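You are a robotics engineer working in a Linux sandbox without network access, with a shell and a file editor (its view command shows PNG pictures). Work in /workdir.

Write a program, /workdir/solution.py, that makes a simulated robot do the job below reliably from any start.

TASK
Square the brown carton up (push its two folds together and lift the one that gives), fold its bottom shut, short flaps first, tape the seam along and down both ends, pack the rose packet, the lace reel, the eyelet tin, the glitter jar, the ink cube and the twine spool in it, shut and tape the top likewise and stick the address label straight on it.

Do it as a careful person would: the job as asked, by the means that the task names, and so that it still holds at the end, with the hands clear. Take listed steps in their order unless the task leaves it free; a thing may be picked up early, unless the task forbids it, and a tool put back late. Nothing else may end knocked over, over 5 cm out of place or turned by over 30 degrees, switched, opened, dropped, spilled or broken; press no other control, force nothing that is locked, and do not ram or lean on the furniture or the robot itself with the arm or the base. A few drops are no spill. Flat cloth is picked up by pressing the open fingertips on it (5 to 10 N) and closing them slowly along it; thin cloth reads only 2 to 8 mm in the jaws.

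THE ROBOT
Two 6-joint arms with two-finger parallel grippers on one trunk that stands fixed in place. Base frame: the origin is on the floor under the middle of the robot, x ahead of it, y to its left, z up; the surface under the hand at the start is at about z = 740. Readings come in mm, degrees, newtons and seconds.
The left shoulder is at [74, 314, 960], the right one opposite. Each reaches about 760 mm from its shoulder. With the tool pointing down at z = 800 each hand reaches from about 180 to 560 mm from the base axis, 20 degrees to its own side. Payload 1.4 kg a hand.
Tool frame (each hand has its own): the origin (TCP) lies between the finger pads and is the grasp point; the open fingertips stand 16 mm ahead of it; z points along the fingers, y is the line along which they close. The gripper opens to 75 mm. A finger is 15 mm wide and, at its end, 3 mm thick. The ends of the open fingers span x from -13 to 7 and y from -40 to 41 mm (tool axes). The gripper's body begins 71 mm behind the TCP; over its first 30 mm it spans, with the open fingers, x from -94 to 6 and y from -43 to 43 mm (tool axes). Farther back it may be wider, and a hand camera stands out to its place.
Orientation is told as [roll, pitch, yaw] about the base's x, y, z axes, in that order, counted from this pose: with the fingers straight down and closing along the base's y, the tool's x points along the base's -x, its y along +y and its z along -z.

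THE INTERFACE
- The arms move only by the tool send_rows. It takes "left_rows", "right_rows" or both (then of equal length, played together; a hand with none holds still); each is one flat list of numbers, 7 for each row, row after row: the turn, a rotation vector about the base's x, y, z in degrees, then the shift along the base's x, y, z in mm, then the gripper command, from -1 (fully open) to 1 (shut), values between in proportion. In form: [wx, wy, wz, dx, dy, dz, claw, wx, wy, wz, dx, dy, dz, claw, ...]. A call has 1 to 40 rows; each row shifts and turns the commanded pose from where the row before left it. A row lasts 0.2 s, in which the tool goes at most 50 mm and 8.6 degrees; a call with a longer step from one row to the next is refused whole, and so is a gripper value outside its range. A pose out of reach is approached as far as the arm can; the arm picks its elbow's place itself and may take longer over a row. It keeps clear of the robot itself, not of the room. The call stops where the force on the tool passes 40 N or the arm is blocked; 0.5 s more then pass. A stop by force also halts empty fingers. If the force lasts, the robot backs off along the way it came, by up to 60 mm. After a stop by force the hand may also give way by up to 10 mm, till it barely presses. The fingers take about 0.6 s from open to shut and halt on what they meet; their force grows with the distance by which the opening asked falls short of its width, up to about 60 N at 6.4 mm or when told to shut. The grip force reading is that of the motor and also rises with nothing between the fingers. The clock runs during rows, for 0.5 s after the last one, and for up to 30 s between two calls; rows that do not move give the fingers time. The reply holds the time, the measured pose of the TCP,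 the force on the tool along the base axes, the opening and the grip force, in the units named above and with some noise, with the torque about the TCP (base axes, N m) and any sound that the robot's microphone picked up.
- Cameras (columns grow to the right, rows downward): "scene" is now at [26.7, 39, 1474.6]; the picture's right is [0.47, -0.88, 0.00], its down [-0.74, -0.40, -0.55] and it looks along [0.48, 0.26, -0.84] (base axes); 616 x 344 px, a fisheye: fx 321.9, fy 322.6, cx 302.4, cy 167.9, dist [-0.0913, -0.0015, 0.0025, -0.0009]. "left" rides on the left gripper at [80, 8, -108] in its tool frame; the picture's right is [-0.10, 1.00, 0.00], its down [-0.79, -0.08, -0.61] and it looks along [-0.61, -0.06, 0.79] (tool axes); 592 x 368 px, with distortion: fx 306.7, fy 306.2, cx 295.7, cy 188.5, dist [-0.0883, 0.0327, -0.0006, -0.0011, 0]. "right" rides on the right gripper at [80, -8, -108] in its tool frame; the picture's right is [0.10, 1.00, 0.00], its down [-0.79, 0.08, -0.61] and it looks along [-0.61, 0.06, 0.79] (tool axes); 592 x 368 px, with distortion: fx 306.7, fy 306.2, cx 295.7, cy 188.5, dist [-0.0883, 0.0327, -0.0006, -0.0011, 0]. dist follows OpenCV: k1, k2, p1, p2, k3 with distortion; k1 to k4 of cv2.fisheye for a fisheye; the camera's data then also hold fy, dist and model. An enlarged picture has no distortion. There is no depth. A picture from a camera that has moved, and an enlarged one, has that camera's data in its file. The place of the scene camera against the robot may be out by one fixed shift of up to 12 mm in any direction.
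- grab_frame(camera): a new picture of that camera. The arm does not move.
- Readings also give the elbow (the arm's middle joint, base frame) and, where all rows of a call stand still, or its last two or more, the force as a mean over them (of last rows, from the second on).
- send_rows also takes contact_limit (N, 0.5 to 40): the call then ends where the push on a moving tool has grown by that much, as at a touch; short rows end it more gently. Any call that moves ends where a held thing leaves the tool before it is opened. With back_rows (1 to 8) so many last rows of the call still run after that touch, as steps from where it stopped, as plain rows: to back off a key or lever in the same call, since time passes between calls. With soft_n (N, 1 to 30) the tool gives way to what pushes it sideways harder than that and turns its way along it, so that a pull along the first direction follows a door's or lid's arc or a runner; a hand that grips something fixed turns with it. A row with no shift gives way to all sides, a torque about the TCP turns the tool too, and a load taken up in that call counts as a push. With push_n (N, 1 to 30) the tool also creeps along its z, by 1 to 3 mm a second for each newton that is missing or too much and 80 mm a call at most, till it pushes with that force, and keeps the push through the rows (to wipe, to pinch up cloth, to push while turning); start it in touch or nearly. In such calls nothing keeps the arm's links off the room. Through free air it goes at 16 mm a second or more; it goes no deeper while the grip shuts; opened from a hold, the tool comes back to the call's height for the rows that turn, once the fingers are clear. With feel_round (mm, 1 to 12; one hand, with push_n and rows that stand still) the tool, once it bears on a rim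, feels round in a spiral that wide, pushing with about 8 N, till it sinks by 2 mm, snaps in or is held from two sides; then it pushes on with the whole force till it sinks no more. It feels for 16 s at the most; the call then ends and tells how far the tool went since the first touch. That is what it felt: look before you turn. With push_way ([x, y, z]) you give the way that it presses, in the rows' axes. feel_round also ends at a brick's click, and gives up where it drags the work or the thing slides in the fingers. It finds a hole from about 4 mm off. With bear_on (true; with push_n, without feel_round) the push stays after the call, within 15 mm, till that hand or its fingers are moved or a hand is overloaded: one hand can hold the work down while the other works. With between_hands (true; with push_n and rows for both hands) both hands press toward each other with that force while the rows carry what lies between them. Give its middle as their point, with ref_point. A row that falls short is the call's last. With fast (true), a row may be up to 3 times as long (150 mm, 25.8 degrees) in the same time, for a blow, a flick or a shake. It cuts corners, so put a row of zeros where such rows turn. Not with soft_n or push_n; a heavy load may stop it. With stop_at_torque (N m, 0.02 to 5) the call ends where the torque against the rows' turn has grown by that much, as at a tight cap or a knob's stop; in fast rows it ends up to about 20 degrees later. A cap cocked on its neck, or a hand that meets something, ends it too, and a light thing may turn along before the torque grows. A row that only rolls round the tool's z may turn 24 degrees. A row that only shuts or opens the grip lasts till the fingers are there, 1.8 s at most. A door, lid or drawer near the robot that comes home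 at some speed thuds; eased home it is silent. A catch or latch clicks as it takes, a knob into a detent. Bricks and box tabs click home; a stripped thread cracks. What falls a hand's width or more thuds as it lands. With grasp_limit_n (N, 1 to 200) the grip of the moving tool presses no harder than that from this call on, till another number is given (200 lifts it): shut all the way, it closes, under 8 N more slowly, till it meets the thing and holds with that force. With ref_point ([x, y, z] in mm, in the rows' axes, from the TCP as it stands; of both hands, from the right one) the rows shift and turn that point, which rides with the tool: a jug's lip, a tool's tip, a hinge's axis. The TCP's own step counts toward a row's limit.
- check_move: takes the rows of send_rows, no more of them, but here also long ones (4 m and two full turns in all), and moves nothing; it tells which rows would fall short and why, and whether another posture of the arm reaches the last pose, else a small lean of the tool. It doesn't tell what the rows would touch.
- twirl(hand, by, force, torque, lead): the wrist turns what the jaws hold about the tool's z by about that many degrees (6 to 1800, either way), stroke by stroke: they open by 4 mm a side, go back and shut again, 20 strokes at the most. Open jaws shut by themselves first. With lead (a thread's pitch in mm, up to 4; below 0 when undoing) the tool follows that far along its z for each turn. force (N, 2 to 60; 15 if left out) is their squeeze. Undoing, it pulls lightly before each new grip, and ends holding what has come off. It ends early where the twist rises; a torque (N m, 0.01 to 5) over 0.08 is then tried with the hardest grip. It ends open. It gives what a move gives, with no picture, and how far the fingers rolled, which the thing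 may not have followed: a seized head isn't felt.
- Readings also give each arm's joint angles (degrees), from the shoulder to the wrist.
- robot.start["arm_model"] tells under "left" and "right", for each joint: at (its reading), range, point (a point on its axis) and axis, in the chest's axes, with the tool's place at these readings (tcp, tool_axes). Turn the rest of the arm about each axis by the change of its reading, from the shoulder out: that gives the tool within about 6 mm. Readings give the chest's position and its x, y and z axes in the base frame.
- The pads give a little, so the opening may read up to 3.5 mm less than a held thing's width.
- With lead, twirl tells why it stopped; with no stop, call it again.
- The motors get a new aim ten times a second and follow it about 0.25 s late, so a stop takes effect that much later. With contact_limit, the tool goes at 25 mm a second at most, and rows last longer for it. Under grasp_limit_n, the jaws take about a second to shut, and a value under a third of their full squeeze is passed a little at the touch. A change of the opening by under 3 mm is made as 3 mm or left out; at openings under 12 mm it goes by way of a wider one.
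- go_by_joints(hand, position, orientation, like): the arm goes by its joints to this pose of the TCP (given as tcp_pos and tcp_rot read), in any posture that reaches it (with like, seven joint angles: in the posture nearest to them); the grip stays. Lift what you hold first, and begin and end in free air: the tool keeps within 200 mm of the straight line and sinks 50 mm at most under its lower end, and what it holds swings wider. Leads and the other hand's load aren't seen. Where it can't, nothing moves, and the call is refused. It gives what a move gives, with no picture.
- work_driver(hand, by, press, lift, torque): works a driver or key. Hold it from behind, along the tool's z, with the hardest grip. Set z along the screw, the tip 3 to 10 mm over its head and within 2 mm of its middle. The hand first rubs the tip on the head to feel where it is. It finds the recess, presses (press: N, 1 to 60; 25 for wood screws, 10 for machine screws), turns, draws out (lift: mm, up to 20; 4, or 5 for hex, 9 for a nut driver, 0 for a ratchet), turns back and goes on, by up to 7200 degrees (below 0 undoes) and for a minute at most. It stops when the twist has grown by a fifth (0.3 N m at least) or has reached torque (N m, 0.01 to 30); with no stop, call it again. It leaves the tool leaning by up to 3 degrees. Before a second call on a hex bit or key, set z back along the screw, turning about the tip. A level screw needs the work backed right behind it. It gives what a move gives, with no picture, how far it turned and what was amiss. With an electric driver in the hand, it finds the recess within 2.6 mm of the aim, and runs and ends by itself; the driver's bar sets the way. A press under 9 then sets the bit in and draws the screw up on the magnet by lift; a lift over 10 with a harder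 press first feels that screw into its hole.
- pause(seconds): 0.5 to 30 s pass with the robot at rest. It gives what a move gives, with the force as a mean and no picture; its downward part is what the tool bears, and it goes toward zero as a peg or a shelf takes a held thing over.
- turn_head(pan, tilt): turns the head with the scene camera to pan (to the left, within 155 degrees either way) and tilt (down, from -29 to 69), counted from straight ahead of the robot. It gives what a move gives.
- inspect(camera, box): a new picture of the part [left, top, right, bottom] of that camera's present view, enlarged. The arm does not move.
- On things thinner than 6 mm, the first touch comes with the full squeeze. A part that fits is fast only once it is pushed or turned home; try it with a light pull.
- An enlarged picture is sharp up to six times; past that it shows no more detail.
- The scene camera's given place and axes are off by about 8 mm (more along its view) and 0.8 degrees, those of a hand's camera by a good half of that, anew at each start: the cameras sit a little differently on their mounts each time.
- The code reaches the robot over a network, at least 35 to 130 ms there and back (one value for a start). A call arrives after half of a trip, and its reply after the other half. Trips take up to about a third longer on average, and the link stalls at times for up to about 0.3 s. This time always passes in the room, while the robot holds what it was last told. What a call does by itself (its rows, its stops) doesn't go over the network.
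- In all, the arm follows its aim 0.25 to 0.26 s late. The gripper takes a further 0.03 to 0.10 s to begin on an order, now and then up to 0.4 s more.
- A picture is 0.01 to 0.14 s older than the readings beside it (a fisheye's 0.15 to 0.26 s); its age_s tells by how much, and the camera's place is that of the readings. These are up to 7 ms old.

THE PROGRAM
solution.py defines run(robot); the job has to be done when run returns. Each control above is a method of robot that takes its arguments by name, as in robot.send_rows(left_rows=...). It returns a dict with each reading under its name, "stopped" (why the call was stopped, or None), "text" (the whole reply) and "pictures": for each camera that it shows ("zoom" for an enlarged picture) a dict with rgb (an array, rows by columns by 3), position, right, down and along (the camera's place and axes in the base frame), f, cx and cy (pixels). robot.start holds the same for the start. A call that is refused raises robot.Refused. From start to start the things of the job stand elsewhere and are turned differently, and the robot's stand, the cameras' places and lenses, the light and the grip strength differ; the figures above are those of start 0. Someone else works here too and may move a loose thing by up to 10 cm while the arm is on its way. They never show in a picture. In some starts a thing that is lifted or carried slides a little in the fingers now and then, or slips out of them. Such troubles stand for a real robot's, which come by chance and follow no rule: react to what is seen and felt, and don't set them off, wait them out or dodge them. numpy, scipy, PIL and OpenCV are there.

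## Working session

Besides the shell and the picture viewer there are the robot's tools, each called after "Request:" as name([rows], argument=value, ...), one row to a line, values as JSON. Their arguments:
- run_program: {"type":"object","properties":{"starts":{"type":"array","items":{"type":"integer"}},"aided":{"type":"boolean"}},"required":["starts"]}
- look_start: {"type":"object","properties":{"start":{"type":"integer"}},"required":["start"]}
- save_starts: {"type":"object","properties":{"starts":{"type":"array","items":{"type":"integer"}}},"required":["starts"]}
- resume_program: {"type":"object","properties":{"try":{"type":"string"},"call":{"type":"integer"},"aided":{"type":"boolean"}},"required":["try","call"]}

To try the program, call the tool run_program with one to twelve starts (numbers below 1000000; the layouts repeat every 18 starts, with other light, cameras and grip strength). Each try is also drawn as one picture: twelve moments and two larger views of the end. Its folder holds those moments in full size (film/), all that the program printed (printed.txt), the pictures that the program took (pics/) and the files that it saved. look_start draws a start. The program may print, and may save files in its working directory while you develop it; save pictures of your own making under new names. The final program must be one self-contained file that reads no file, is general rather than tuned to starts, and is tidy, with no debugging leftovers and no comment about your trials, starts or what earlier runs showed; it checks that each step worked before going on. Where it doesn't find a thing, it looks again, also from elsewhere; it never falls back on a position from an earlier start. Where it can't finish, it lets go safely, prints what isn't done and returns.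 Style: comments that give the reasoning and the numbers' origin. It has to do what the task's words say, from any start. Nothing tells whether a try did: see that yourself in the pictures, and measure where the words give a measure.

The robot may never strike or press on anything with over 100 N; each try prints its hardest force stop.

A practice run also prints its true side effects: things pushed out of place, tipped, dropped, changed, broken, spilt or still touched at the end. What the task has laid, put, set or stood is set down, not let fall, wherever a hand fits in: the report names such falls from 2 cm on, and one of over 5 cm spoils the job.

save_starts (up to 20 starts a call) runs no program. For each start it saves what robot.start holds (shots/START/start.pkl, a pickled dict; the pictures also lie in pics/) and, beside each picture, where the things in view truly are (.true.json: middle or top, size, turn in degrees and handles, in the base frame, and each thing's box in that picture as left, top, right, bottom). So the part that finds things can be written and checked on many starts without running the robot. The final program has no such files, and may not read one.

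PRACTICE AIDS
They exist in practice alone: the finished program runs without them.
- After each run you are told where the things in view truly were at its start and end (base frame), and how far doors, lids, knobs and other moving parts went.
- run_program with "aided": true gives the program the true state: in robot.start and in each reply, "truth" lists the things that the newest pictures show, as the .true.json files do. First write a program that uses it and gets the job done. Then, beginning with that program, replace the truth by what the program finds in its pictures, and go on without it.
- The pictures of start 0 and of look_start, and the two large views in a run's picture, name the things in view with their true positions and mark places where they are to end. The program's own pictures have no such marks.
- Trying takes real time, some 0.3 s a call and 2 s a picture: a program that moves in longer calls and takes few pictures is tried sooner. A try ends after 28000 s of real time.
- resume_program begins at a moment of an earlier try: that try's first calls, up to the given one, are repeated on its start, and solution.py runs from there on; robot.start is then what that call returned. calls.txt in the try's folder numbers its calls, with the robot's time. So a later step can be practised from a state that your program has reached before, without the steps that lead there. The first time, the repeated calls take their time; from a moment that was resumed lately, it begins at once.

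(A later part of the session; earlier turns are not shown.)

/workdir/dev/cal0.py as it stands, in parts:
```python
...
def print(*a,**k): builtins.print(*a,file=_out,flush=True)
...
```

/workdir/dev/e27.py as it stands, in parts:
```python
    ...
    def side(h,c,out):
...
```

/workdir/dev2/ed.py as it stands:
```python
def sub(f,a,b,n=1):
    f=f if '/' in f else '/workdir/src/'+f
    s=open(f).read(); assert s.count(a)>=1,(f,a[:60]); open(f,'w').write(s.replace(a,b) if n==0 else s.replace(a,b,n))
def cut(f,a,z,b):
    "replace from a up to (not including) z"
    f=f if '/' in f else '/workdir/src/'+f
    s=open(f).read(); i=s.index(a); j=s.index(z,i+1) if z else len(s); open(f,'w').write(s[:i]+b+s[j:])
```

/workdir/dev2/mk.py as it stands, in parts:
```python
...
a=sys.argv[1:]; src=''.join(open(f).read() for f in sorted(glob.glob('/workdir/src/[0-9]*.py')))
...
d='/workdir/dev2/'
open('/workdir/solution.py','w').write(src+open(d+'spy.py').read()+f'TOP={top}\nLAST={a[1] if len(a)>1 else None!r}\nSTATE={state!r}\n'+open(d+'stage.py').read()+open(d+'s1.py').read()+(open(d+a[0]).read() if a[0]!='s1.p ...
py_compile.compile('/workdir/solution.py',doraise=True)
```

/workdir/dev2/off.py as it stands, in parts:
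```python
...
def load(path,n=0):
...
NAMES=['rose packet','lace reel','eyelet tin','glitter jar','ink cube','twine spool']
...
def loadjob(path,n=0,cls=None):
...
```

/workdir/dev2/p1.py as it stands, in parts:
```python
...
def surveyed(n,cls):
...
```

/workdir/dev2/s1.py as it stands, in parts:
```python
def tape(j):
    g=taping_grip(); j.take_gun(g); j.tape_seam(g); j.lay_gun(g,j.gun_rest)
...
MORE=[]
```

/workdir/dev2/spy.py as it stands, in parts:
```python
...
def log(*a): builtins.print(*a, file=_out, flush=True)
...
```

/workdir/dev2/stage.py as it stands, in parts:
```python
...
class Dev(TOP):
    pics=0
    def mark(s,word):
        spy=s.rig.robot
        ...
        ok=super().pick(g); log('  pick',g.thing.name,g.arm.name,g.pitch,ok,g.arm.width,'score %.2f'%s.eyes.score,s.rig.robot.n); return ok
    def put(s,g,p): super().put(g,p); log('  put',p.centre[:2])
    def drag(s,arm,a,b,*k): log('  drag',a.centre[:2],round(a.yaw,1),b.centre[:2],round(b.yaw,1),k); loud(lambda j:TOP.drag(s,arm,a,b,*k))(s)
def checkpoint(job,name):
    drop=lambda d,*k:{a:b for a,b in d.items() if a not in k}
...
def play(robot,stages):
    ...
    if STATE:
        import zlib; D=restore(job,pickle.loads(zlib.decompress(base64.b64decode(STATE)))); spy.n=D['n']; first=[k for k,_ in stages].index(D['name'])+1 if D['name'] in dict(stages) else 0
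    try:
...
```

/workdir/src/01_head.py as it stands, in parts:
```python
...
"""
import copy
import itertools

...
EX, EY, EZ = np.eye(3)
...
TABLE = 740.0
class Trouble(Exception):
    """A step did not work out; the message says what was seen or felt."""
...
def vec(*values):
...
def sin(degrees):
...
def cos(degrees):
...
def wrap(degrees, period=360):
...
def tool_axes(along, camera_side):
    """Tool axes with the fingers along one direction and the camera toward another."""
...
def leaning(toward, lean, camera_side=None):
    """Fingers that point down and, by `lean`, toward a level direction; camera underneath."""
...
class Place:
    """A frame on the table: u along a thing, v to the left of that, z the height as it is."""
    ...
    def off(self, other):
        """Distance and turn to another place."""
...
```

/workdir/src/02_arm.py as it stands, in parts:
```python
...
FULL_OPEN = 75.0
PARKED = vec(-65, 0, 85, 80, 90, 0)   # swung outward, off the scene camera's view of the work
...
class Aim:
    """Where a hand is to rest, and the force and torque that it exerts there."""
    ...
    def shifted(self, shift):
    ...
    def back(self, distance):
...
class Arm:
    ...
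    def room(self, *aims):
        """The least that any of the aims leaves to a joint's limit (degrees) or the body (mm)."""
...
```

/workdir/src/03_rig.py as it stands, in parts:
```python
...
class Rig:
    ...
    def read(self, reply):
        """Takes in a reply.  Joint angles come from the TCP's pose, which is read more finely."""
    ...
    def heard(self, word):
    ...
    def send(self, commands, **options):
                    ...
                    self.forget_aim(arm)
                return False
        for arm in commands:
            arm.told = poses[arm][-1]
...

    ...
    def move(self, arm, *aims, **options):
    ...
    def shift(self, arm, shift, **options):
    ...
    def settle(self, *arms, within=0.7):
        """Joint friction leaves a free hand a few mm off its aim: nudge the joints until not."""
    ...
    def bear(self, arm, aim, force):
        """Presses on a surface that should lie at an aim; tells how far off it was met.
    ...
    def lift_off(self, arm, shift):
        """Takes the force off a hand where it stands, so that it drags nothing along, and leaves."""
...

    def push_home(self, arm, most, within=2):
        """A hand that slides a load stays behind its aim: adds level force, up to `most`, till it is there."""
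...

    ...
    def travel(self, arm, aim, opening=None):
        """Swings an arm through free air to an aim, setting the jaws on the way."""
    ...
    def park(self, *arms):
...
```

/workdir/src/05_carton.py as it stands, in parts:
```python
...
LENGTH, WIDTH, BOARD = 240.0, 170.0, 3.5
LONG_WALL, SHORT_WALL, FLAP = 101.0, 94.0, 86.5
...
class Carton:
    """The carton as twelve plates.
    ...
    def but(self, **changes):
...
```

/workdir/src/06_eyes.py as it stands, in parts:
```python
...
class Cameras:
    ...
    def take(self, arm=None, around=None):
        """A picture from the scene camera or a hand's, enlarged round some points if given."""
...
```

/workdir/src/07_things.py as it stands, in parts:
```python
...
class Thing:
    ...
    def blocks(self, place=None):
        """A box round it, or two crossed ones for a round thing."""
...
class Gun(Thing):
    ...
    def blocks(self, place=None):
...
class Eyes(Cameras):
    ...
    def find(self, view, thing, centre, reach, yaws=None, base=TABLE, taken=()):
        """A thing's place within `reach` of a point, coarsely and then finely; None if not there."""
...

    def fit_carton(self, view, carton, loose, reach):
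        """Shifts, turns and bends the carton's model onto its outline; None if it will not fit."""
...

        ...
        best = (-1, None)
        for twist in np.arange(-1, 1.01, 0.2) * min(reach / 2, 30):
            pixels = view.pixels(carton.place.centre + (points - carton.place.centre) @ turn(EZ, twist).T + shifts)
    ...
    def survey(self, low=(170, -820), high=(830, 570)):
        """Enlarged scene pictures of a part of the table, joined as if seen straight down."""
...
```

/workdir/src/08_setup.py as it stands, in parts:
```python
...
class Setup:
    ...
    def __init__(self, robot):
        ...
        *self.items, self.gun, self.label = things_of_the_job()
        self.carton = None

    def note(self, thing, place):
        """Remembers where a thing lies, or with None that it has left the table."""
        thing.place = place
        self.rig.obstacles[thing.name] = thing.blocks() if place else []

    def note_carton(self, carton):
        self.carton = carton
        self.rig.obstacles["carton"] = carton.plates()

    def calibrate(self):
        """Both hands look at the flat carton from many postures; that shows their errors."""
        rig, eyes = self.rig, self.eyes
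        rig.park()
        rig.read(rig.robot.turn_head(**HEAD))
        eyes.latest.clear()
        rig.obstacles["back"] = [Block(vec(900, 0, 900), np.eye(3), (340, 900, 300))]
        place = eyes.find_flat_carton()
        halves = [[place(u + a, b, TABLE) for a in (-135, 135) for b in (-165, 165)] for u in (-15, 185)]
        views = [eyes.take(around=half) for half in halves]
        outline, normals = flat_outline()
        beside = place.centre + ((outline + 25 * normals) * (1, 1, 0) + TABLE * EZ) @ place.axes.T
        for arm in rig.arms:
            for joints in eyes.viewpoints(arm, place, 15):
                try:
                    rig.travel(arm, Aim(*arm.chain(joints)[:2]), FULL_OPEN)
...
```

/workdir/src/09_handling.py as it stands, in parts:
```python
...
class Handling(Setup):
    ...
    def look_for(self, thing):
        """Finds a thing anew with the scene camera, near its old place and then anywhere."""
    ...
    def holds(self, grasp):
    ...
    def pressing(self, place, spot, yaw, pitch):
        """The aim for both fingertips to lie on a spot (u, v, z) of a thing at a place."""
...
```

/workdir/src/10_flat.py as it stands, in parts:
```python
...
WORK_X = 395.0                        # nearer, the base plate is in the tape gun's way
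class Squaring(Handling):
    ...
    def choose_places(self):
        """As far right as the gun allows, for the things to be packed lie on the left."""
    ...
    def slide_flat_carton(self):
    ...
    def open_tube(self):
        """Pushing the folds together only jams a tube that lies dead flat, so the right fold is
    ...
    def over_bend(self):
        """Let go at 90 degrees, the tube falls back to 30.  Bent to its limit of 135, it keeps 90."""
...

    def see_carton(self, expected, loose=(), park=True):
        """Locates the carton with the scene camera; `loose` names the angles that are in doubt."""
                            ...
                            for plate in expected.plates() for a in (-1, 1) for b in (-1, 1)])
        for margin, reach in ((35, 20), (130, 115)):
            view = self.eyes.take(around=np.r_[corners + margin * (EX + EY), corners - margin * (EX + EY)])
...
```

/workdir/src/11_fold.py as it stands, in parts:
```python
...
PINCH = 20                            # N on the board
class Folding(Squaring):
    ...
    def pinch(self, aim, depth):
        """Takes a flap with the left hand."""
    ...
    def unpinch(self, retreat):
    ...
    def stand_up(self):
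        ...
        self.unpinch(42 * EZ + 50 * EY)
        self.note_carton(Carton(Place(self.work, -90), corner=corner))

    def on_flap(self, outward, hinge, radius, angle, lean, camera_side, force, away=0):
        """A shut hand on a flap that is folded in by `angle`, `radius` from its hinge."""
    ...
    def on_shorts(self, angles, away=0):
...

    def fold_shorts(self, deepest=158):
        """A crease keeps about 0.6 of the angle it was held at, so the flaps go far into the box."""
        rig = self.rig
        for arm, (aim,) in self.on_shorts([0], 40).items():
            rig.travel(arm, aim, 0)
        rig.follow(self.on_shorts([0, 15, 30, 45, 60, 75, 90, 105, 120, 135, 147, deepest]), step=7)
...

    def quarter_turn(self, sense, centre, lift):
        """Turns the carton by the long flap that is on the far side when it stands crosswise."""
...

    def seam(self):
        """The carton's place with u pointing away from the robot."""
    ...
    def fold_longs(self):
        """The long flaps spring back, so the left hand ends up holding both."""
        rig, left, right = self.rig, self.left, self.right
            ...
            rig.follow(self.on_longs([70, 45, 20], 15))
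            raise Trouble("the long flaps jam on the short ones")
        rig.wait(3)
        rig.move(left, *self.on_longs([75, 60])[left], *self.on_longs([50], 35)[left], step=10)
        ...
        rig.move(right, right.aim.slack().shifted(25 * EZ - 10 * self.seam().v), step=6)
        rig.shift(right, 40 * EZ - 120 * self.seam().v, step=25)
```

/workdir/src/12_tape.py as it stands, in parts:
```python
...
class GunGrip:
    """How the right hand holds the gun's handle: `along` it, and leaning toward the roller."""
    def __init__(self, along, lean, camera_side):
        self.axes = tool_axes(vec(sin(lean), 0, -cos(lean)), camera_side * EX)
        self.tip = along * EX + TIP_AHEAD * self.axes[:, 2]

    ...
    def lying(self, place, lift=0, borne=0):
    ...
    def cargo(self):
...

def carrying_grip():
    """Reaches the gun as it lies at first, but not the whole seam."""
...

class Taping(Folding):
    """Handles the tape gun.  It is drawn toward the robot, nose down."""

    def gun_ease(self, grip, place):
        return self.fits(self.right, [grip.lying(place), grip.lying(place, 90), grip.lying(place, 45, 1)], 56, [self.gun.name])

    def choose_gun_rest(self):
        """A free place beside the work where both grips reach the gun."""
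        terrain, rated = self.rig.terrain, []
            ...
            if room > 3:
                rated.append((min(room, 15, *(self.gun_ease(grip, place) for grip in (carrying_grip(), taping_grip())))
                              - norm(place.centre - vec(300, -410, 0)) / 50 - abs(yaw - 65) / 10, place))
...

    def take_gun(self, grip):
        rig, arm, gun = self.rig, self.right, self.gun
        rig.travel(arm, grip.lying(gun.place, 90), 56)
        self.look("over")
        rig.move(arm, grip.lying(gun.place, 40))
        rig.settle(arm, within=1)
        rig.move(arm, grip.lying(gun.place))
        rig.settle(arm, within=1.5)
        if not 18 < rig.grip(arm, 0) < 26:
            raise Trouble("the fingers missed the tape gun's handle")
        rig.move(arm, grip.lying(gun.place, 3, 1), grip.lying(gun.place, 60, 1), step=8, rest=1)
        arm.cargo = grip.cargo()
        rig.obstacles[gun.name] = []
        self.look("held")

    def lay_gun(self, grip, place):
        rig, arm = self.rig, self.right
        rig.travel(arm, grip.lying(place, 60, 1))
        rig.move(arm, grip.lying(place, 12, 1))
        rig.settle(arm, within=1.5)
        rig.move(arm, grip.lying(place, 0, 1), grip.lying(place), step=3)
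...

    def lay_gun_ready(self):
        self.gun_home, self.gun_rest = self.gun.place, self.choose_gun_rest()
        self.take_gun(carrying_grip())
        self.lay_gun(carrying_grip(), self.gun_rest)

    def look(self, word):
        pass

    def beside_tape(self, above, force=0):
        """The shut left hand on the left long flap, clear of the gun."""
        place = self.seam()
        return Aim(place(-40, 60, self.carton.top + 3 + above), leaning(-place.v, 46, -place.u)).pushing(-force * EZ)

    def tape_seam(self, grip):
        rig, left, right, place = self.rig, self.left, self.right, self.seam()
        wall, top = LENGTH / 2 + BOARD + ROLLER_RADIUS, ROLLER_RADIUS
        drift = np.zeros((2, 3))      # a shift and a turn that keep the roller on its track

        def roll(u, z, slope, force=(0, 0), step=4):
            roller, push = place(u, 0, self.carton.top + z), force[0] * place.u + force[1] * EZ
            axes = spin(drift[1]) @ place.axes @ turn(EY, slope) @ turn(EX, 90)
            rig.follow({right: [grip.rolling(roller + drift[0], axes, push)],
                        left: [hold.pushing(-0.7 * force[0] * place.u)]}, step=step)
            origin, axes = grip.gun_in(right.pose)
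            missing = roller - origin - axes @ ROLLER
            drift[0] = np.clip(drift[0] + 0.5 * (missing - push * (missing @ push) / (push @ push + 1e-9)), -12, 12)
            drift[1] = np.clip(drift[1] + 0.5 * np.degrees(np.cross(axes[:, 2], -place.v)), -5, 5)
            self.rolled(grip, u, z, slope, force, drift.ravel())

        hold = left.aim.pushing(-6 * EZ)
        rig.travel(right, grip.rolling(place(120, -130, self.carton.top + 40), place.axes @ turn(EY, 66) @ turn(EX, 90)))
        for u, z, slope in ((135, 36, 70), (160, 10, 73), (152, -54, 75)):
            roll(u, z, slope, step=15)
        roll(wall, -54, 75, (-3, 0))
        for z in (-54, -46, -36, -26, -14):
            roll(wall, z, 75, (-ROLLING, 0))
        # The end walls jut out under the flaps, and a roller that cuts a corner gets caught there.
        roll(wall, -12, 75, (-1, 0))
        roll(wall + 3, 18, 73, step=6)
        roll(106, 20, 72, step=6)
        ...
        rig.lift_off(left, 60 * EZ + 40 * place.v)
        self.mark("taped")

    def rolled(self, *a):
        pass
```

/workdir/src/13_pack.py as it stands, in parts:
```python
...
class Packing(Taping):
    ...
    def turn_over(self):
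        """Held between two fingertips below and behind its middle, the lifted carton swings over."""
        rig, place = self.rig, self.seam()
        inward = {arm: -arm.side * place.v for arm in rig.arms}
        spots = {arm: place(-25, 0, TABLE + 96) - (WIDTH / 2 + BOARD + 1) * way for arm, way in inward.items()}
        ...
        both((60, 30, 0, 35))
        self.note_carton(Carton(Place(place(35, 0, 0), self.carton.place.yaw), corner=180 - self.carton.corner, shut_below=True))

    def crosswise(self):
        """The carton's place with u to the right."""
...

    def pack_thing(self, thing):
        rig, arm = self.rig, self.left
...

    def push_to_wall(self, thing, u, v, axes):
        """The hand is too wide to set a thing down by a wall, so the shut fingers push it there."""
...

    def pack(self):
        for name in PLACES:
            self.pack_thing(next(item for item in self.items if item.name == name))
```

```bash
cd /workdir; cat > src/14_label.py <<'E'


# ------------------------------------------------------------------------------ the label

class Labelling(Packing):
    """Sticks the label where the instruction card shows it: lengthwise, midway along one flap."""

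    def take_label(self):
        """Pinches the 22 mm that jut out of the feeder, and peels the rest off."""
        rig, arm = self.rig, self.right
        self.look_for(self.label)
        feeder = Place(self.label.place.centre, wrap(self.label.place.yaw, 180))
        aim = Aim(feeder(-45, 0, TABLE + self.label.height), leaning(feeder.u, 65, -feeder.v))
        rig.travel(arm, aim.shifted(12 * EZ - 50 * feeder.u), 30)
        rig.move(arm, aim.shifted(-20 * feeder.u))
        rig.settle(arm)
        rig.move(arm, aim, step=5)
        rig.settle(arm, within=1.2)
        rig.grip(arm, 0, PINCH)
        self.mark("label")
        rig.move(arm, aim.shifted(15 * EZ), aim.shifted(50 * EZ - 10 * feeder.u), step=4)
        rig.move(arm, aim.shifted(130 * EZ - 70 * feeder.u))
        arm.cargo = vec((0, 0, 35, 42), (0, 20, 80, 45))
        rig.obstacles[self.label.name] = []
        if arm.width < 0.2:
            raise Trouble("the fingers missed the label")

    def lay_label(self):
        """The drooping far edge sticks first; the hand then swings down round it and slips out."""
        rig, arm, place = self.rig, self.right, self.seam()

        def at(u, above):
            return Aim(place(u, -43, self.carton.top + above), leaning(place.u, 62, -place.v))

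        rig.travel(arm, at(-15, 125))
        rig.move(arm, at(-15, 85))
        rig.settle(arm)
        rig.move(arm, at(-19, 64), at(-29, 45), at(-37, 25), at(-42, 9), step=3)
        arm.jaws, arm.cargo = 12, arm.cargo[:0]
        rig.move(arm, at(-42, 14), rest=5)
        rig.move(arm, at(-55, 13), at(-75, 14), step=3)
        rig.move(arm, at(-110, 70))

    def label_on_carton(self):
        place, top = self.see_carton(self.carton).place, self.carton.top
        view = self.eyes.take(around=[place(u, v, top) for u in (-140, 140) for v in (-110, 110)])
        return self.eyes.find(view, self.label, place.centre, 80, base=top - self.label.height)

    def stick_label(self):
        rig, arm = self.rig, self.right
        if not self.label_on_carton():
            self.take_label()
            self.lay_label()
        found = self.label_on_carton()
        if not found:
            raise Trouble("the label is not on the carton")
        place = Place(found.centre, wrap(found.yaw, 180))
        # Dabs, for wiping would drag the carton along.
        dabs = [self.pressing(place, (u, 0, self.carton.top), 0, 15) for u in np.linspace(46, -46, 5)]
        rig.travel(arm, dabs[0].shifted(60 * EZ), 44)
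        for aim in dabs:
            rig.move(arm, aim.shifted(8 * EZ))
            rig.bear(arm, aim, -10 * EZ)
            self.mark("dab")
            rig.lift_off(arm, 10 * EZ)
        rig.shift(arm, 50 * EZ)
        askew = abs(wrap(place.yaw - self.carton.place.yaw, 180))
        if askew > 5:
            print(f"The label sits {askew:.0f} degrees askew.")
E
cat > src/15_job.py <<'E'


# -------------------------------------------------------------------------------- the job

class Job(Labelling):
    """Puts the steps in order.  Each begins with a look, so it can be tried again."""

    def shut_and_tape(self, centre, lift):
        for deepest in (158, 163, 166):
            self.attempt(self.bring, 90, self.carton.place.centre, lift)
            self.attempt(self.fold_shorts, deepest)
            self.attempt(self.bring, 180, centre, lift)
            if self.attempt(self.tape_shut):
                return
        raise Trouble("the long flaps jam on the short ones")

    def turn_upright(self):
        self.attempt(self.turn_over)
        # Nearer than for taping, so that the hand reaches into it upright.
        self.attempt(self.bring, 90, vec(max(345, self.rig.terrain.near_edge + 65), max(self.work[1], -25), 0), 16)

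    def steps(self):
        attempt = self.attempt
        return [("finding the things", lambda: (attempt(self.calibrate), attempt(self.survey))),
                ("making room", lambda: attempt(self.make_room)),
                ("squaring the carton up", lambda: (attempt(self.square_up, tries=4), attempt(self.stand_up))),
                ("shutting and taping the bottom", lambda: self.shut_and_tape(self.work, 16)),
                ("turning the carton over", self.turn_upright),
                *[(f"packing the {name}", lambda name=name: attempt(self.pack, name)) for name in PLACES],
                # Filled, it is slid, not lifted; farther left, the gun gets down its lower near end.
                ("shutting and taping the top", lambda: self.shut_and_tape(vec(WORK_X + 12, 28, 0), 2)),
                ("putting the tape gun back", lambda: attempt(self.return_gun)),
                ("sticking the label on", lambda: attempt(self.stick_label))]


def run(robot):
    job = Job(robot)
    steps = job.steps()
    try:
        while steps:
            steps[0][1]()
            steps.pop(0)
        job.rig.park()
        print("The carton is packed, taped and labelled.")
    except Trouble as trouble:
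        print(f"Giving up: {trouble}.  Not done: {', '.join(name for name, _ in steps)}.")
E
cat > /tmp/e.py <<'E'
exec(open('/workdir/dev2/ed.py').read())
# ---- setup: attempt / withdraw
sub('08_setup.py','''        self.carton = None

''','''        self.carton = None

    def attempt(self, step, *args, tries=3):
        """Does a step; if it fails, gets the hands clear and tries again."""
        for left in reversed(range(tries)):
            try:
                return step(*args)
            except Trouble as trouble:
                print(f"At {self.rig.reply['clock']:.0f} s: {trouble}.")
                self.withdraw()
                if not left:
                    raise

    def withdraw(self):
        """Lets go of any flap, backs both hands off the way they point, and parks them."""
        rig = self.rig
        for arm in rig.arms:
            if 1.5 < arm.width < 6:
                rig.grip(arm, 35)
            arm.cargo = arm.cargo[:0]
            rig.back_off(arm)
        for arm in rig.arms * 2:                                # one may have to wait for the other
            with contextlib.suppress(Trouble):
                rig.park(arm)

''')
sub('01_head.py','import copy\n','import contextlib\nimport copy\n')
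sub('03_rig.py','''    def push_home(''','''    def back_off(self, arm):
        """Leaves whatever a hand is touching: back along its fingers and up, as far as it reaches."""
        here = arm.pose
        if np.abs(arm.joints - PARKED).max() > 5:
            way = [here.back(back).shifted(up * EZ) for back, up in ((0, 0), (25, 5), (50, 15), (75, 40), (75, 80))]
            way = list(itertools.takewhile(lambda aim: arm.room(aim) > 0, way))
            if way:
                self.move(arm, *way, may_stop=True)

    def push_home(''')
# ---- see_carton tiers
cut('10_flat.py','        for margin, reach in ((35, 20)','    def mark','''        for reach, twist in ((20, 10), (115, 30), (170, 90)):
            margin = (reach + 15 + twist / 2) * (EX + EY)
            view = self.eyes.take(around=np.r_[corners + margin, corners - margin])
            carton = self.eyes.fit_carton(view, expected, loose, reach, twist)
            if carton:
                self.note_carton(carton)
                return carton if reach == 20 or expected.place.off(carton.place)[0] < 10 else self.see_carton(carton, loose, False)
        raise Trouble("the carton does not look as it should")

''')
sub('07_things.py','def fit_carton(self, view, carton, loose, reach):','def fit_carton(self, view, carton, loose, reach, most_twist):')
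sub('07_things.py','for twist in np.arange(-1, 1.01, 0.2) * min(reach / 2, 30):','for twist in np.linspace(-most_twist, most_twist, max(11, most_twist // 3 + 1)):')
sub('10_flat.py','''    def see_carton(self''','''    def square_up(self):
        if self.carton.corner < 10:
            self.slide_flat_carton()
        self.open_tube()
        self.over_bend()
        corner = self.see_carton(self.carton, ["corner"]).corner
        if not 80 < corner < 102:
            raise Trouble(f"the carton's corner rests at {corner:.0f} degrees")

    def see_carton(self''')
# ---- folding
cut('11_fold.py','    def quarter_turn','    def seam','''    def bring(self, yaw, centre, lift):
        """Takes the standing carton to a place, crosswise (yaw 90) or lengthwise (180).

        It is held by the long flap that is on the far side in the one, on the left in the other.
        """
        end = Place(centre, yaw)

        def holding(share, up):
            place = Place(start.centre + share * (end.centre - start.centre), start.yaw + share * (end.yaw - start.yaw))
            return Aim(place(20, -(WIDTH + BOARD) / 2, self.carton.rim + FLAP - 24 + up), leaning(-place.u, 50))

        for _ in range(3):
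            seen = self.see_carton(self.carton).place
            start = Place(seen.centre, 135 + wrap(seen.yaw - 135, 180))
            distance, twist = start.off(end)
            if distance < 14 and twist < 6:
                return
            self.pinch(holding(0, 0), 75)
            self.rig.move(self.left, *[holding(share, lift) for share in np.linspace(0, 1, 7)], step=12)
            self.rig.move(self.left, holding(1, 0), step=4)
            self.unpinch(42 * EZ + 50 * end.u)
            self.note_carton(self.carton.but(place=Place(end.centre, seen.yaw + end.yaw - start.yaw)))
        raise Trouble("the carton does not stay where it is put")

''')
sub('11_fold.py','def fold_shorts(self, deepest=158):','def fold_shorts(self, deepest):')
sub('11_fold.py','''        rig = self.rig
        for arm, (aim,) in self.on_shorts([0], 40)''','''        rig = self.rig
        self.see_carton(self.carton)
        for arm, (aim,) in self.on_shorts([0], 40)''')
sub('11_fold.py','''            raise Trouble("the long flaps jam on the short ones")
''','''            return False
''')
sub('11_fold.py','''        rig.shift(right, 40 * EZ - 120 * self.seam().v, step=25)
''','''        rig.shift(right, 40 * EZ - 120 * self.seam().v, step=25)
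        return True
''')
sub('11_fold.py','''so the left hand ends up holding both."""''','''so the left hand ends up holding both.  False if they jam."""''')
# ---- gun
cut('12_tape.py','    def take_gun','    def lay_gun(','''    def take_gun(self, grip):
        rig, arm, gun = self.rig, self.right, self.gun
        # The fingers hide the gun from the hand's camera unless the hand stands off to that side.
        rig.travel(arm, grip.lying(gun.place, 135).shifted(70 * grip.camera_side * gun.place.u + 20 * gun.place.v), FULL_OPEN)
        self.look("over")
        if not self.still_there(arm, gun):
            raise Trouble("the tape gun has been moved")
        arm.jaws = 56
        rig.move(arm, grip.lying(gun.place, 80), grip.lying(gun.place, 40), step=20)
        rig.settle(arm, within=1)
        rig.move(arm, grip.lying(gun.place))
        rig.settle(arm, within=1.5)
        if not 18 < rig.grip(arm, 0) < 26:
            rig.grip(arm, 56)
            raise Trouble("the fingers missed the tape gun's handle")
        rig.move(arm, grip.lying(gun.place, 3, 1), grip.lying(gun.place, 60, 1), step=8, rest=1)
        arm.cargo = grip.cargo()
        rig.obstacles[gun.name] = []

''')
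sub('12_tape.py','''        self.axes = tool_axes(vec(sin(lean), 0, -cos(lean)), camera_side * EX)
''','''        self.camera_side = camera_side
        self.axes = tool_axes(vec(sin(lean), 0, -cos(lean)), camera_side * EX)
''')
cut('12_tape.py','    def lay_gun_ready','    def look(','''    def lay_gun_ready(self):
        self.look_for(self.gun)
        if self.gun_home and self.gun.place.off(self.gun_rest)[0] < 25 and self.gun_ease(taping_grip(), self.gun.place) > 2:
            return
        self.gun_rest = self.choose_gun_rest()
        self.take_gun(carrying_grip())
        self.gun_home = self.gun_home or self.gun.place
        self.lay_gun(carrying_grip(), self.gun_rest)
        self.look_for(self.gun)

    def return_gun(self):
        self.look_for(self.gun)
        self.take_gun(carrying_grip())
        self.lay_gun(carrying_grip(), self.gun_home)
        self.look_for(self.gun)
        distance, twist = self.gun.place.off(self.gun_home)
        if distance > 25 or twist > 10:
            raise Trouble("the tape gun is not back in its place")

    def tape_shut(self):
        """Folds the long flaps and tapes them; False if they jam on the short ones."""
        rig, grip = self.rig, taping_grip()
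        self.lay_gun_ready()
        self.see_carton(self.carton, ["long"])
        if not self.fold_longs():
            return False
        self.take_gun(grip)
        try:
            self.tape_seam(grip)
        except Trouble:
            for arm in rig.arms:
                rig.back_off(arm)
            raise
        finally:
            self.lay_gun(grip, self.gun_rest)
        self.see_carton(self.carton)
        return True

''')
sub('12_tape.py','''    """Handles the tape gun.  It is drawn toward the robot, nose down."""
''','''    """Handles the tape gun.  It is drawn toward the robot, nose down."""

    gun_home = gun_rest = None        # where it belongs, and where it waits between the seams
''')
sub('12_tape.py','''        roll(wall, -54, 75, (-3, 0))
''','''        rips = rig.heard("rip")
        roll(wall, -54, 75, (-3, 0))
''')
sub('12_tape.py','''        self.mark("taped")
''','''        self.mark("taped")
        # The tape rips off its roll audibly every 20 mm: 12 times along the seam, 3 down each end.
        if rig.heard("rip") - rips < 18:
            raise Trouble("the tape did not take hold all the way")
''')
# ---- packing
cut('13_pack.py','    def pack_thing','    def push_to_wall','''    def pack(self, name):
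        rig, arm, thing = self.rig, self.left, next(item for item in self.items if item.name == name)
        grasp = self.take_for_packing(thing)
        self.see_carton(self.carton, park=False)
        aim = self.in_box(grasp)
        way = self.way_in(aim)
        rig.travel(arm, way[0])
        if not self.holds(grasp):
            raise Trouble(f"the {thing.name} slipped out of the fingers")
        self.mark("way0")
        rig.move(arm, *way[1:], step=15)
        self.mark("way3")
        rig.settle(arm, within=1.2)
        self.mark("settled")
        rig.move(arm, aim.shifted(10 * EZ), step=8)
        rig.move(arm, aim.shifted(-EZ), step=3)
        self.mark("set")
        rig.grip(arm, thing.size[1] + 6)
        arm.cargo = arm.cargo[:0]
        rig.move(arm, aim.shifted(30 * EZ), step=8)
        u, v = PLACES[thing.name][:2]
        if abs(v) > 5:
            self.push_to_wall(thing, u, v, aim.axes)
        rig.move(arm, *way[::-1], step=20)
        box = self.crosswise()
        rig.travel(arm, Aim(box(-70, 0, TABLE + 235), leaning(box.u, 0)), FULL_OPEN)
        self.packed(thing)

''')
cut('13_pack.py','''
    def pack(self):''',None,'')
sub('13_pack.py','''        rig, place = self.rig, self.seam()
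        inward''','''        self.see_carton(self.carton)
        rig, place = self.rig, self.seam()
        inward''')
sub('13_pack.py','''shut_below=True))
''','''shut_below=True))
        self.see_carton(self.carton, ["corner"])
''')
sub('11_fold.py','''        self.note_carton(Carton(Place(self.work, -90), corner=corner))
''','''        self.note_carton(Carton(Place(self.work, -90), corner=corner))
        self.see_carton(self.carton, ["corner"])
''')
E
python3 /tmp/e.py
python3 - <<'E'
s=open('/workdir/dev2/s1.py').read()
i=s.index('def tape(j)'); j=s.index('ABBR=')
s=s[:i]+'''NAMES=['find','room','square','bottom','over','reel','tin','packet','jar','spool','cube','top','gun','label']
def show(j):
    j.rig.park(); c=j.carton; v=j.eyes.take(around=[c.place(a,b,z) for a in(-170,170) for b in(-130,130) for z in (TABLE,c.top)]); cv2.imwrite(f'z{j.rig.robot.n:03d}.png',v.rgb[...,::-1])
def run(robot):
    play(robot,lambda j:[(n,lambda j,f=f:f()) for n,(_,f) in zip(NAMES,j.steps())]+[('show',show)]+MORE)
'''+s[j:]
open('/workdir/dev2/s1.py','w').write(s)
s=open('/workdir/dev2/stage.py').read()
s=s.replace("first=0\n","first=0; stages=stages(job)\n")
s=s.replace("first=[k for k,_ in stages].index(D['name'])+1 if D['name'] in dict(stages) else 0","first=[k for k,_ in stages].index(FIRST) if FIRST else [k for k,_ in stages].index(D['name'])+1")
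s=s.replace("    def put(s,g,p)","""    def attempt(s,step,*a,**k):
        r=super().attempt(step,*a,**k); log(' ok',step.__name__,s.rig.robot.n,'t%.0f'%s.rig.robot.clock); return r
    def withdraw(s):
        log(*[l.strip()[19:60] for l in traceback.format_exc().splitlines() if l.startswith('  File')][1:]); s.mark('trouble'); super().withdraw()
    def still_there(s,arm,thing):
        old=thing.place; ok=super().still_there(arm,thing)
        if not ok or thing is s.gun: log('  still',thing.name,ok,'score %.2f'%s.eyes.score,'off %.0f %.0f'%old.off(thing.place))
        return ok
    def put(s,g,p)""")
s=s.replace("def checkpoint(","def print(*a): log('PRINT',*a)\ndef checkpoint(")
open('/workdir/dev2/stage.py','w').write(s)
s=open('/workdir/dev2/mk.py').read()
s=s.replace("STATE={state!r}\\n'","STATE={state!r}\\nFIRST={a[4] if len(a)>4 else None!r}\\n'")
open('/workdir/dev2/mk.py','w').write(s)
E
cd dev2; ./mk.py s1.py; cd ..; cat > /tmp/t.py <<'E'
exec(open('/workdir/dev2/off.py').read())
job,D=loadjob('runs/069_start0/k_show2.pkl',0,Job)
R=job.right
for n in range(18):
    T={}
    for g in glob.glob(f'/workdir/shots/{n}/**/*.true.json',recursive=True):
        d=json.load(open(g)); d=d if isinstance(d,list) else d.get('things',d)
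        T.update({t['name']:t for t in d})
    t=T.get('red tape gun')
    if not t: print(n,'none'); continue
    p=Place(vec(*t['handles'][0]),t['yaw']); g=carrying_grip()
    print(n,p.centre[:2],p.yaw,round(R.room(g.lying(p))),[round(R.room(g.lying(p,135).shifted(-k*p.u+20*p.v))) for k in (70,40,0)])
for g in (carrying_grip(),taping_grip()):
    p=job.gun_rest; print(round(R.room(g.lying(p,135).shifted(70*g.camera_side*p.u+20*p.v))))
E
python3 /tmp/t.py
```

```text
0 none
1 none
2 none
3 none
4 none
5 none
6 none
7 [ 249. -457.] 5.0 -28 [36, 38, 42]
8 none
9 none
10 none
11 none
12 none
13 none
14 none
15 none
16 none
17 none
10
26Traceback (most recent call last):
  File "<stdin>", line 2, in <module>
ValueError: substring not found
```

```bash
cd /workdir; python3 - <<'E'
open('/workdir/dev2/s1.py','w').write('''NAMES=['find','room','square','bottom','over','reel','tin','packet','jar','spool','cube','top','gun','label']
def show(j):
    j.rig.park(); c=j.carton; v=j.eyes.take(around=[c.place(a,b,z) for a in(-170,170) for b in(-130,130) for z in (TABLE,c.top)]); cv2.imwrite(f'z{j.rig.robot.n:03d}.png',v.rgb[...,::-1])
def run(robot):
    play(robot,lambda j:[(n,lambda j,f=f:f()) for n,(_,f) in zip(NAMES,j.steps())]+[('show',show)]+MORE)
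MORE=[]
''')
s=open('/workdir/dev2/stage.py').read()
s=s.replace("first=0\n","first=0; stages=stages(job)\n")
s=s.replace("first=[k for k,_ in stages].index(D['name'])+1 if D['name'] in dict(stages) else 0","first=[k for k,_ in stages].index(FIRST) if FIRST else [k for k,_ in stages].index(D['name'])+1")
s=s.replace("    def put(s,g,p)","""    def attempt(s,step,*a,**k):
        r=super().attempt(step,*a,**k); log(' ok',step.__name__,s.rig.robot.n,'t%.0f'%s.rig.robot.clock); return r
    def withdraw(s):
        log(*[l.strip()[19:60] for l in traceback.format_exc().splitlines() if l.startswith('  File')][1:]); s.mark('trouble'); super().withdraw()
    def still_there(s,arm,thing):
        old=thing.place; ok=super().still_there(arm,thing)
        if not ok or thing is s.gun: log('  still',thing.name,ok,'score %.2f'%s.eyes.score,'off %.0f %.0f'%old.off(thing.place))
        return ok
    def put(s,g,p)""")
s=s.replace("def checkpoint(","def print(*a): log('PRINT',*a)\ndef checkpoint(")
open('/workdir/dev2/stage.py','w').write(s)
s=open('/workdir/dev2/mk.py').read()
s=s.replace("STATE={state!r}\\n'","STATE={state!r}\\nFIRST={a[4] if len(a)>4 else None!r}\\n'")
open('/workdir/dev2/mk.py','w').write(s)
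E
ls dev2; ls runs | awk -F_ '{print $1}' | uniq -c | awk '$1>2'; ls runs/053_start3 runs/054_start8 2>/dev/null
```

```text
c1.py
c2.py
c3.py
c4.py
c5.py
c6.py
c7.py
c8.py
ed.py
lay.py
lib.py
mk.py
mk.sh
off.py
p1.py
s1.py
s2.py
spy.py
stage.py
t1.py
t2.py
t3.py
v.py
      6 051
runs/054_start8:
D.pkl
calls.txt
film
film.png
out.txt
pics
printed.txt
solution.py
```

```bash
cd /workdir; for f in dev2/lay.py dev2/p1.py dev2/t3.py; do echo "== $f"; head -c 1500 $f; done; ls runs | sed -n 48,70p; ls shots | head -30; ls shots/0 shots/0/pics
```

```text
== dev2/lay.py
exec(open('/workdir/dev2/lib.py').read())
def layout(n):
    T={}
    for f in sorted(glob.glob(f'/workdir/shots/{n}/pics/*.true.json')):
        for t in json.load(open(f))['things']: T[t['name']]=t
    return T
if __name__=='__main__':
    ims=[]
    for n in range(18):
        T=layout(n); im=np.full((230,420,3),255,np.uint8); k=.33
        P=lambda p:(int(200-p[1]*k),int(280-p[0]*k))
        for x in range(200,900,100): cv2.line(im,P((x,700)),P((x,-800)),(225,)*3)
        for y in range(-600,601,200): cv2.line(im,P((100,y)),P((900,y)),(225,)*3)
        cv2.line(im,P((100,0)),P((900,0)),(170,)*3); cv2.line(im,P((400,700)),P((400,-800)),(170,)*3)
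        for name,t in T.items():
            if name=='brown carton':
                p=Place(vec(*t['centre']),t['yaw']); cv2.polylines(im,[np.array([P(p(u,v,0)) for u,v in((-120,-137),(290,-137),(290,137),(-120,137))])],True,(150,90,0),2)
            elif name.startswith('brown'): continue
            elif 'size' in t and 'centre' in t:
                p=Place(vec(*t['centre']),t['yaw']); a,b=t['size'][0]/2,t['size'][1]/2
                cv2.polylines(im,[np.array([P(p(u,v,0)) for u,v in((-a,-b),(a,-b),(a,b),(-a,b))])],True,(0,0,200),1); cv2.putText(im,name.split()[-1][:2],P(p(-8,20,0)),0,.35,(200,0,0))
            elif 'centre' in t: cv2.circle(im,P(t['centre']),8,(200,0,0),2)
        cv2.putText(im,str(n),(4,18),0,.6,(0,0,0),2); cv2.rectangle(im,(0,0),(419,229),(0,0,0)); ims.append(im)
    mont(ims,4)
    print(sorted({k for n == dev2/p1.py
exec(open('/workdir/dev2/off.py').read())
def surveyed(n,cls):
    f=glob.glob(f'/workdir/runs/05[45]_start{n}/D.pkl')
    if f: job,D=loadjob(f[0],n,cls); S=job.view
    else:
        rig,eyes,D=load(f'/tmp/S{n}.pkl',n); job=cls(rig.robot); eyes=job.eyes; eyes.corrected=lambda v:v; eyes.latest['scene']=D['whole']
        eyes.learn_table([D['whole']],grid(np.arange(300,620,10),np.arange(-500,360,10),[TABLE]).reshape(-1,3)); S=eyes.stitch(D['tiles'],(170,-820),(830,570)); job.carton=Carton(D['place'],True,2)
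    for a in job.rig.arms: a.reading=PARKED.copy(); a.aim=None; a.aim=a.pose
    job.rig.park=lambda *a:None; job.eyes.survey=lambda:S; job.note_carton(job.carton); job.survey(); return job
class Fake(Squaring):
    def pick(s,g): s.ev.append('%s:%s%d'%(g.thing.name[-3:],g.arm.name[0],g.pitch)); return True
    def put(s,g,p): s.note(g.thing,p)
    def still_there(s,*a): return True
    def look_for(s,t): pass
    def drag(s,arm,a,b,plan,o,f):
        s.ev.append('DRAG%s%d(%.0f,%.0f)'%(arm.name[0],plan[2],*a.off(b)))
        if o>50: s.note_carton(s.carton.but(place=b))
    def see_flat_carton(s): return s.carton.place
def draw(job):
    k=2.2; xs,ys=np.arange(800,150,-k),np.arange(600,-500,-k); im=job.eyes.plan_view(job.view,xs,ys).copy(); P=lambda p:(int((600-p[1])/k),int((800-p[0])/k))
    def box(b,c): cv2.polylines(im,[np.array([P(b.centre+b.axes@(b.half*(a,d,0))) for a,d in((-1,-1),(1,-1),(1,1),(-1,1))])],True,c,1)
    for b in job.keep_out()[4:]: box(b,(255,0,0))
 == dev2/t3.py
def run(robot):
    spy=Spy(robot); job=Setup(spy); t0=time.time()
    try:
        job.calibrate(); log('calibrated',spy.n,spy.clock,len(job.views)); job.survey(); log('surveyed',spy.n,spy.clock)
    except Exception: log(traceback.format_exc())
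    pickle.dump(freeze(dict(job=vars(job),rig=vars(job.rig),eyes=vars(job.eyes),arms=[vars(a) for a in job.rig.arms],truth=spy.truth)),open('D.pkl','wb')); log('calls',spy.n,spy.clock,time.time()-t0)
049_start0
050_start0
051_start0
051_start1
051_start14
051_start17
051_start4
051_start8
052_start0
052_start4
053_start0
053_start4
054_start11
054_start8
055_start0
055_start4
056_start0
057_start0
058_start0
059_start0
060_start0
061_start0
062_start0
0
1
10
11
12
13
14
15
16
17
2
3
4
5
6
7
8
9
shots/0:
pics
start.pkl

shots/0/pics:
000_left.json
000_left.png
000_left.true.json
000_right.json
000_right.png
000_right.true.json
000_scene.json
000_scene.png
000_scene.true.json
```

```bash
cd /workdir; ls /tmp/S*.pkl | wc -l; tail -c 900 dev2/p1.py; python3 - <<'E'
s=open('/workdir/dev2/p1.py').read()
open('/workdir/dev2/sv.py','w').write(s[:s.index('class Fake')])
E
cat > /tmp/t.py <<'E'
exec(open('/workdir/dev2/sv.py').read())
for n in range(18):
    try: job=surveyed(n,Job)
    except Exception as e: print(n,repr(e)); continue
    R=job.right; p=job.gun.place; g=carrying_grip(); job.choose_places()
    try: r=job.choose_gun_rest(); r=(r.centre[:2],r.yaw)
    except Trouble: r=None
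    print(n,p.centre[:2],round(p.yaw),'edge',job.rig.terrain.near_edge,'carry',round(job.gun_ease(g,p)),round(R.room(g.lying(p))),'tape',round(job.gun_ease(taping_grip(),p)),[round(R.room(g.lying(p,135).shifted(-k*p.u+20*p.v))) for k in (70,)],'work',job.work[:2],'rest',r,'label',job.label.place.centre[:2],round(job.label.place.yaw))
E
python3 /tmp/t.py
```

```text
5
k))
    def box(b,c): cv2.polylines(im,[np.array([P(b.centre+b.axes@(b.half*(a,d,0))) for a,d in((-1,-1),(1,-1),(1,1),(-1,1))])],True,c,1)
    for b in job.keep_out()[4:]: box(b,(255,0,0))
    for t in job.items:
        for b in t.blocks(): box(b,(0,0,255))
        cv2.putText(im,t.name[-3:],P(t.place.centre+[0,25,0]),0,.4,(255,255,255))
    return im
if __name__=='__main__':
    ims=[]
    for n in map(int,sys.argv[1:]):
        job=surveyed(n,Fake); job.ev=[]; job.rig.travel=lambda *a:None; t=time.time()
        try: job.make_room()
        except Trouble as e: job.ev.append(str(e))
        later=[(i.name[-3:],[g.pitch for g in job.grasps(job.left,i,i.place)][:1]) for i in job.items]
        print(n,job.flat_place.centre[:2],job.work[1].round(),' '.join(job.ev),'%.0fs'%(time.time()-t),' '.join(f'{a}{b}' for a,b in later),flush=True); ims.append(text(draw(job),str(n)))
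    mont(ims,3)
0 [ 323.5 -449.5] 9 edge 200.0 carry 25 42 tape -17 [44] work [395. -20.] rest (array([ 295., -425.]), 65.0) label [ 637. -187.] -1
1 [ 363. -475.] 3 edge 256.0 carry 25 54 tape -25 [51] work [395. -45.] rest (array([ 325., -440.]), 65.0) label [ 717. -237.] 160
2 FileNotFoundError(2, 'No such file or directory')
3 FileNotFoundError(2, 'No such file or directory')
4 [ 366.  -529.5] 2 edge 212.0 carry 25 64 tape -19 [48] work [395. -45.] rest (array([ 325., -440.]), 65.0) label [ 645.5 -295. ] 36
5 FileNotFoundError(2, 'No such file or directory')
6 FileNotFoundError(2, 'No such file or directory')
7 FileNotFoundError(2, 'No such file or directory')
8 AttributeError("'View' object has no attribute 'arm'")
9 FileNotFoundError(2, 'No such file or directory')
10 FileNotFoundError(2, 'No such file or directory')
11 AttributeError("'View' object has no attribute 'arm'")
12 FileNotFoundError(2, 'No such file or directory')
13 FileNotFoundError(2, 'No such file or directory')
14 [ 435. -642.] 11 edge 300.0 carry 14 23 tape -5 [31] work [395. -45.] rest (array([ 295., -425.]), 55.0) label [ 742. -372.] 1
15 FileNotFoundError(2, 'No such file or directory')
16 FileNotFoundError(2, 'No such file or directory')
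17 [ 267.5 -470.5] -1 edge 176.0 carry -13 -13 tape -15 [38] work [395. -45.] rest (array([ 325., -440.]), 65.0) label [ 573.  -320.5] 172
```

```bash
cd /workdir; cat > /tmp/e.py <<'E'
exec(open('/workdir/dev2/ed.py').read())
cut('12_tape.py','def carrying_grip','class Taping','''# Taping needs the camera toward the roller, and for that the gun has to lie turned to the left.
# As it lies at first it takes another grip, more upright the nearer it is to the base plate.
TAPING_GRIP = GunGrip(40, 22, 1)
CARRYING_GRIPS = [GunGrip(30, lean, -1) for lean in (25, 12, 0, -10, 35)]


''')
sub('12_tape.py','''    def choose_gun_rest(self):
''','''    def carrying_grip(self, *places):
        return max(CARRYING_GRIPS, key=lambda grip: min(12, *(self.gun_ease(grip, place) for place in places)))

    def choose_gun_rest(self, carrying):
''')
sub('12_tape.py','for grip in (carrying_grip(), taping_grip())','for grip in (carrying, TAPING_GRIP)')
cut('12_tape.py','    def lay_gun_ready','        distance, twist','''    def lay_gun_ready(self):
        self.look_for(self.gun)
        if self.gun_home and self.gun.place.off(self.gun_rest)[0] < 25 and self.gun_ease(TAPING_GRIP, self.gun.place) > 2:
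            return
        grip = self.carrying_grip(self.gun.place)
        self.gun_rest = self.choose_gun_rest(grip)
        self.take_gun(grip)
        self.gun_home = self.gun_home or self.gun.place
        self.lay_gun(grip, self.gun_rest)
        self.look_for(self.gun)

    def return_gun(self):
        self.look_for(self.gun)
        grip = self.carrying_grip(self.gun.place, self.gun_home)
        self.take_gun(grip)
        self.lay_gun(grip, self.gun_home)
        self.look_for(self.gun)
''')
sub('12_tape.py','rig, grip = self.rig, taping_grip()','rig, grip = self.rig, TAPING_GRIP')
E
python3 /tmp/e.py; cat > /tmp/t.py <<'E'
exec(open('/workdir/dev2/sv.py').read())
for n in (0,1,4,14,17):
    job=surveyed(n,Job)
    R=job.right; p=job.gun.place;  job.choose_places()
    for q in ([p] if n else [p,Place(vec(249,-457,0),5),Place(vec(527,-560,0),20)]):
      g=job.carrying_grip(q); r=job.choose_gun_rest(g)
      print(n,q.centre[:2],[round(job.gun_ease(x,q)) for x in CARRYING_GRIPS],CARRYING_GRIPS.index(g),r.centre,r.yaw,[round(job.gun_ease(x,r)) for x in (g,TAPING_GRIP)],[round(R.room(g.lying(x,135).shifted(-70*x.u+20*x.v))) for x in (q,r)])
E
python3 /tmp/t.py; grep -n "def look_for" -A12 src/09_handling.py
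```

```text
0 [ 323.5 -449.5] [25, 23, 22, 21, 26] 0 [ 295. -425.    0.] 65.0 [25, 21] [44, 7]
0 [ 249. -457.] [-31, -12, 16, 21, -40] 2 [ 295. -425.    0.] 65.0 [22, 21] [27, 26]
0 [ 527. -560.] [2, -16, -33, -47, -9] 0 [ 295. -425.    0.] 65.0 [25, 21] [22, 7]
1 [ 363. -475.] [25, 23, 22, 16, 26] 0 [ 325. -440.    0.] 65.0 [25, 21] [51, 9]
4 [ 366.  -529.5] [25, 23, 22, 11, 26] 0 [ 325. -440.    0.] 65.0 [22, 20] [48, 9]
14 [ 435. -642.] [14, -3, -18, -31, 26] 0 [ 295. -425.    0.] 55.0 [23, 21] [31, 18]
17 [ 267.5 -470.5] [-13, 4, 22, 21, -23] 2 [ 325. -440.    0.] 65.0 [21, 18] [30, 26]
52:    def look_for(self, thing):
53-        """Finds a thing anew with the scene camera, near its old place and then anywhere."""
54-        self.rig.park()
55-        others = [block for name, blocks in self.rig.obstacles.items() if name != thing.name for block in blocks]
56-        near = [thing.place.centre + vec(x, y, TABLE) for x in (-190, 190) for y in (-190, 190)]
57-        place = (self.eyes.find(self.eyes.take(around=near), thing, thing.place.centre, 130, taken=others)
58-                 or self.eyes.find(self.eyes.survey(), thing, vec(470, -100, 0), (290, 600), taken=others))
59-        if place is None:
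60-            raise Trouble(f"the {thing.name} is not to be seen")
61-        self.note(thing, place)
62-
63-    def still_there(self, arm, thing):
64-        """Checks a thing's place with the hand's camera; False if it has been moved far."""
```

```bash
cd /workdir; cat > /tmp/e.py <<'E'
exec(open('/workdir/dev2/ed.py').read())
cut('09_handling.py','        near = [thing.place.centre + vec','        if place is None:','''        near = [block.centre + vec(x, y, 0) for block in thing.blocks() for x in (-165, 165) for y in (-165, 165)]
        yaws = (thing.place.yaw - 20, thing.place.yaw + 20) if thing is self.gun else None
        place = (self.eyes.find(self.eyes.take(around=near), thing, thing.place.centre, 130, yaws, taken=others)
                 or self.eyes.find(self.eyes.survey(), thing, vec(470, -100, 0), (290, 600), taken=others))
''')
E
python3 /tmp/e.py; cd dev2; ./mk.py s1.py
```

```text
(no output)
```

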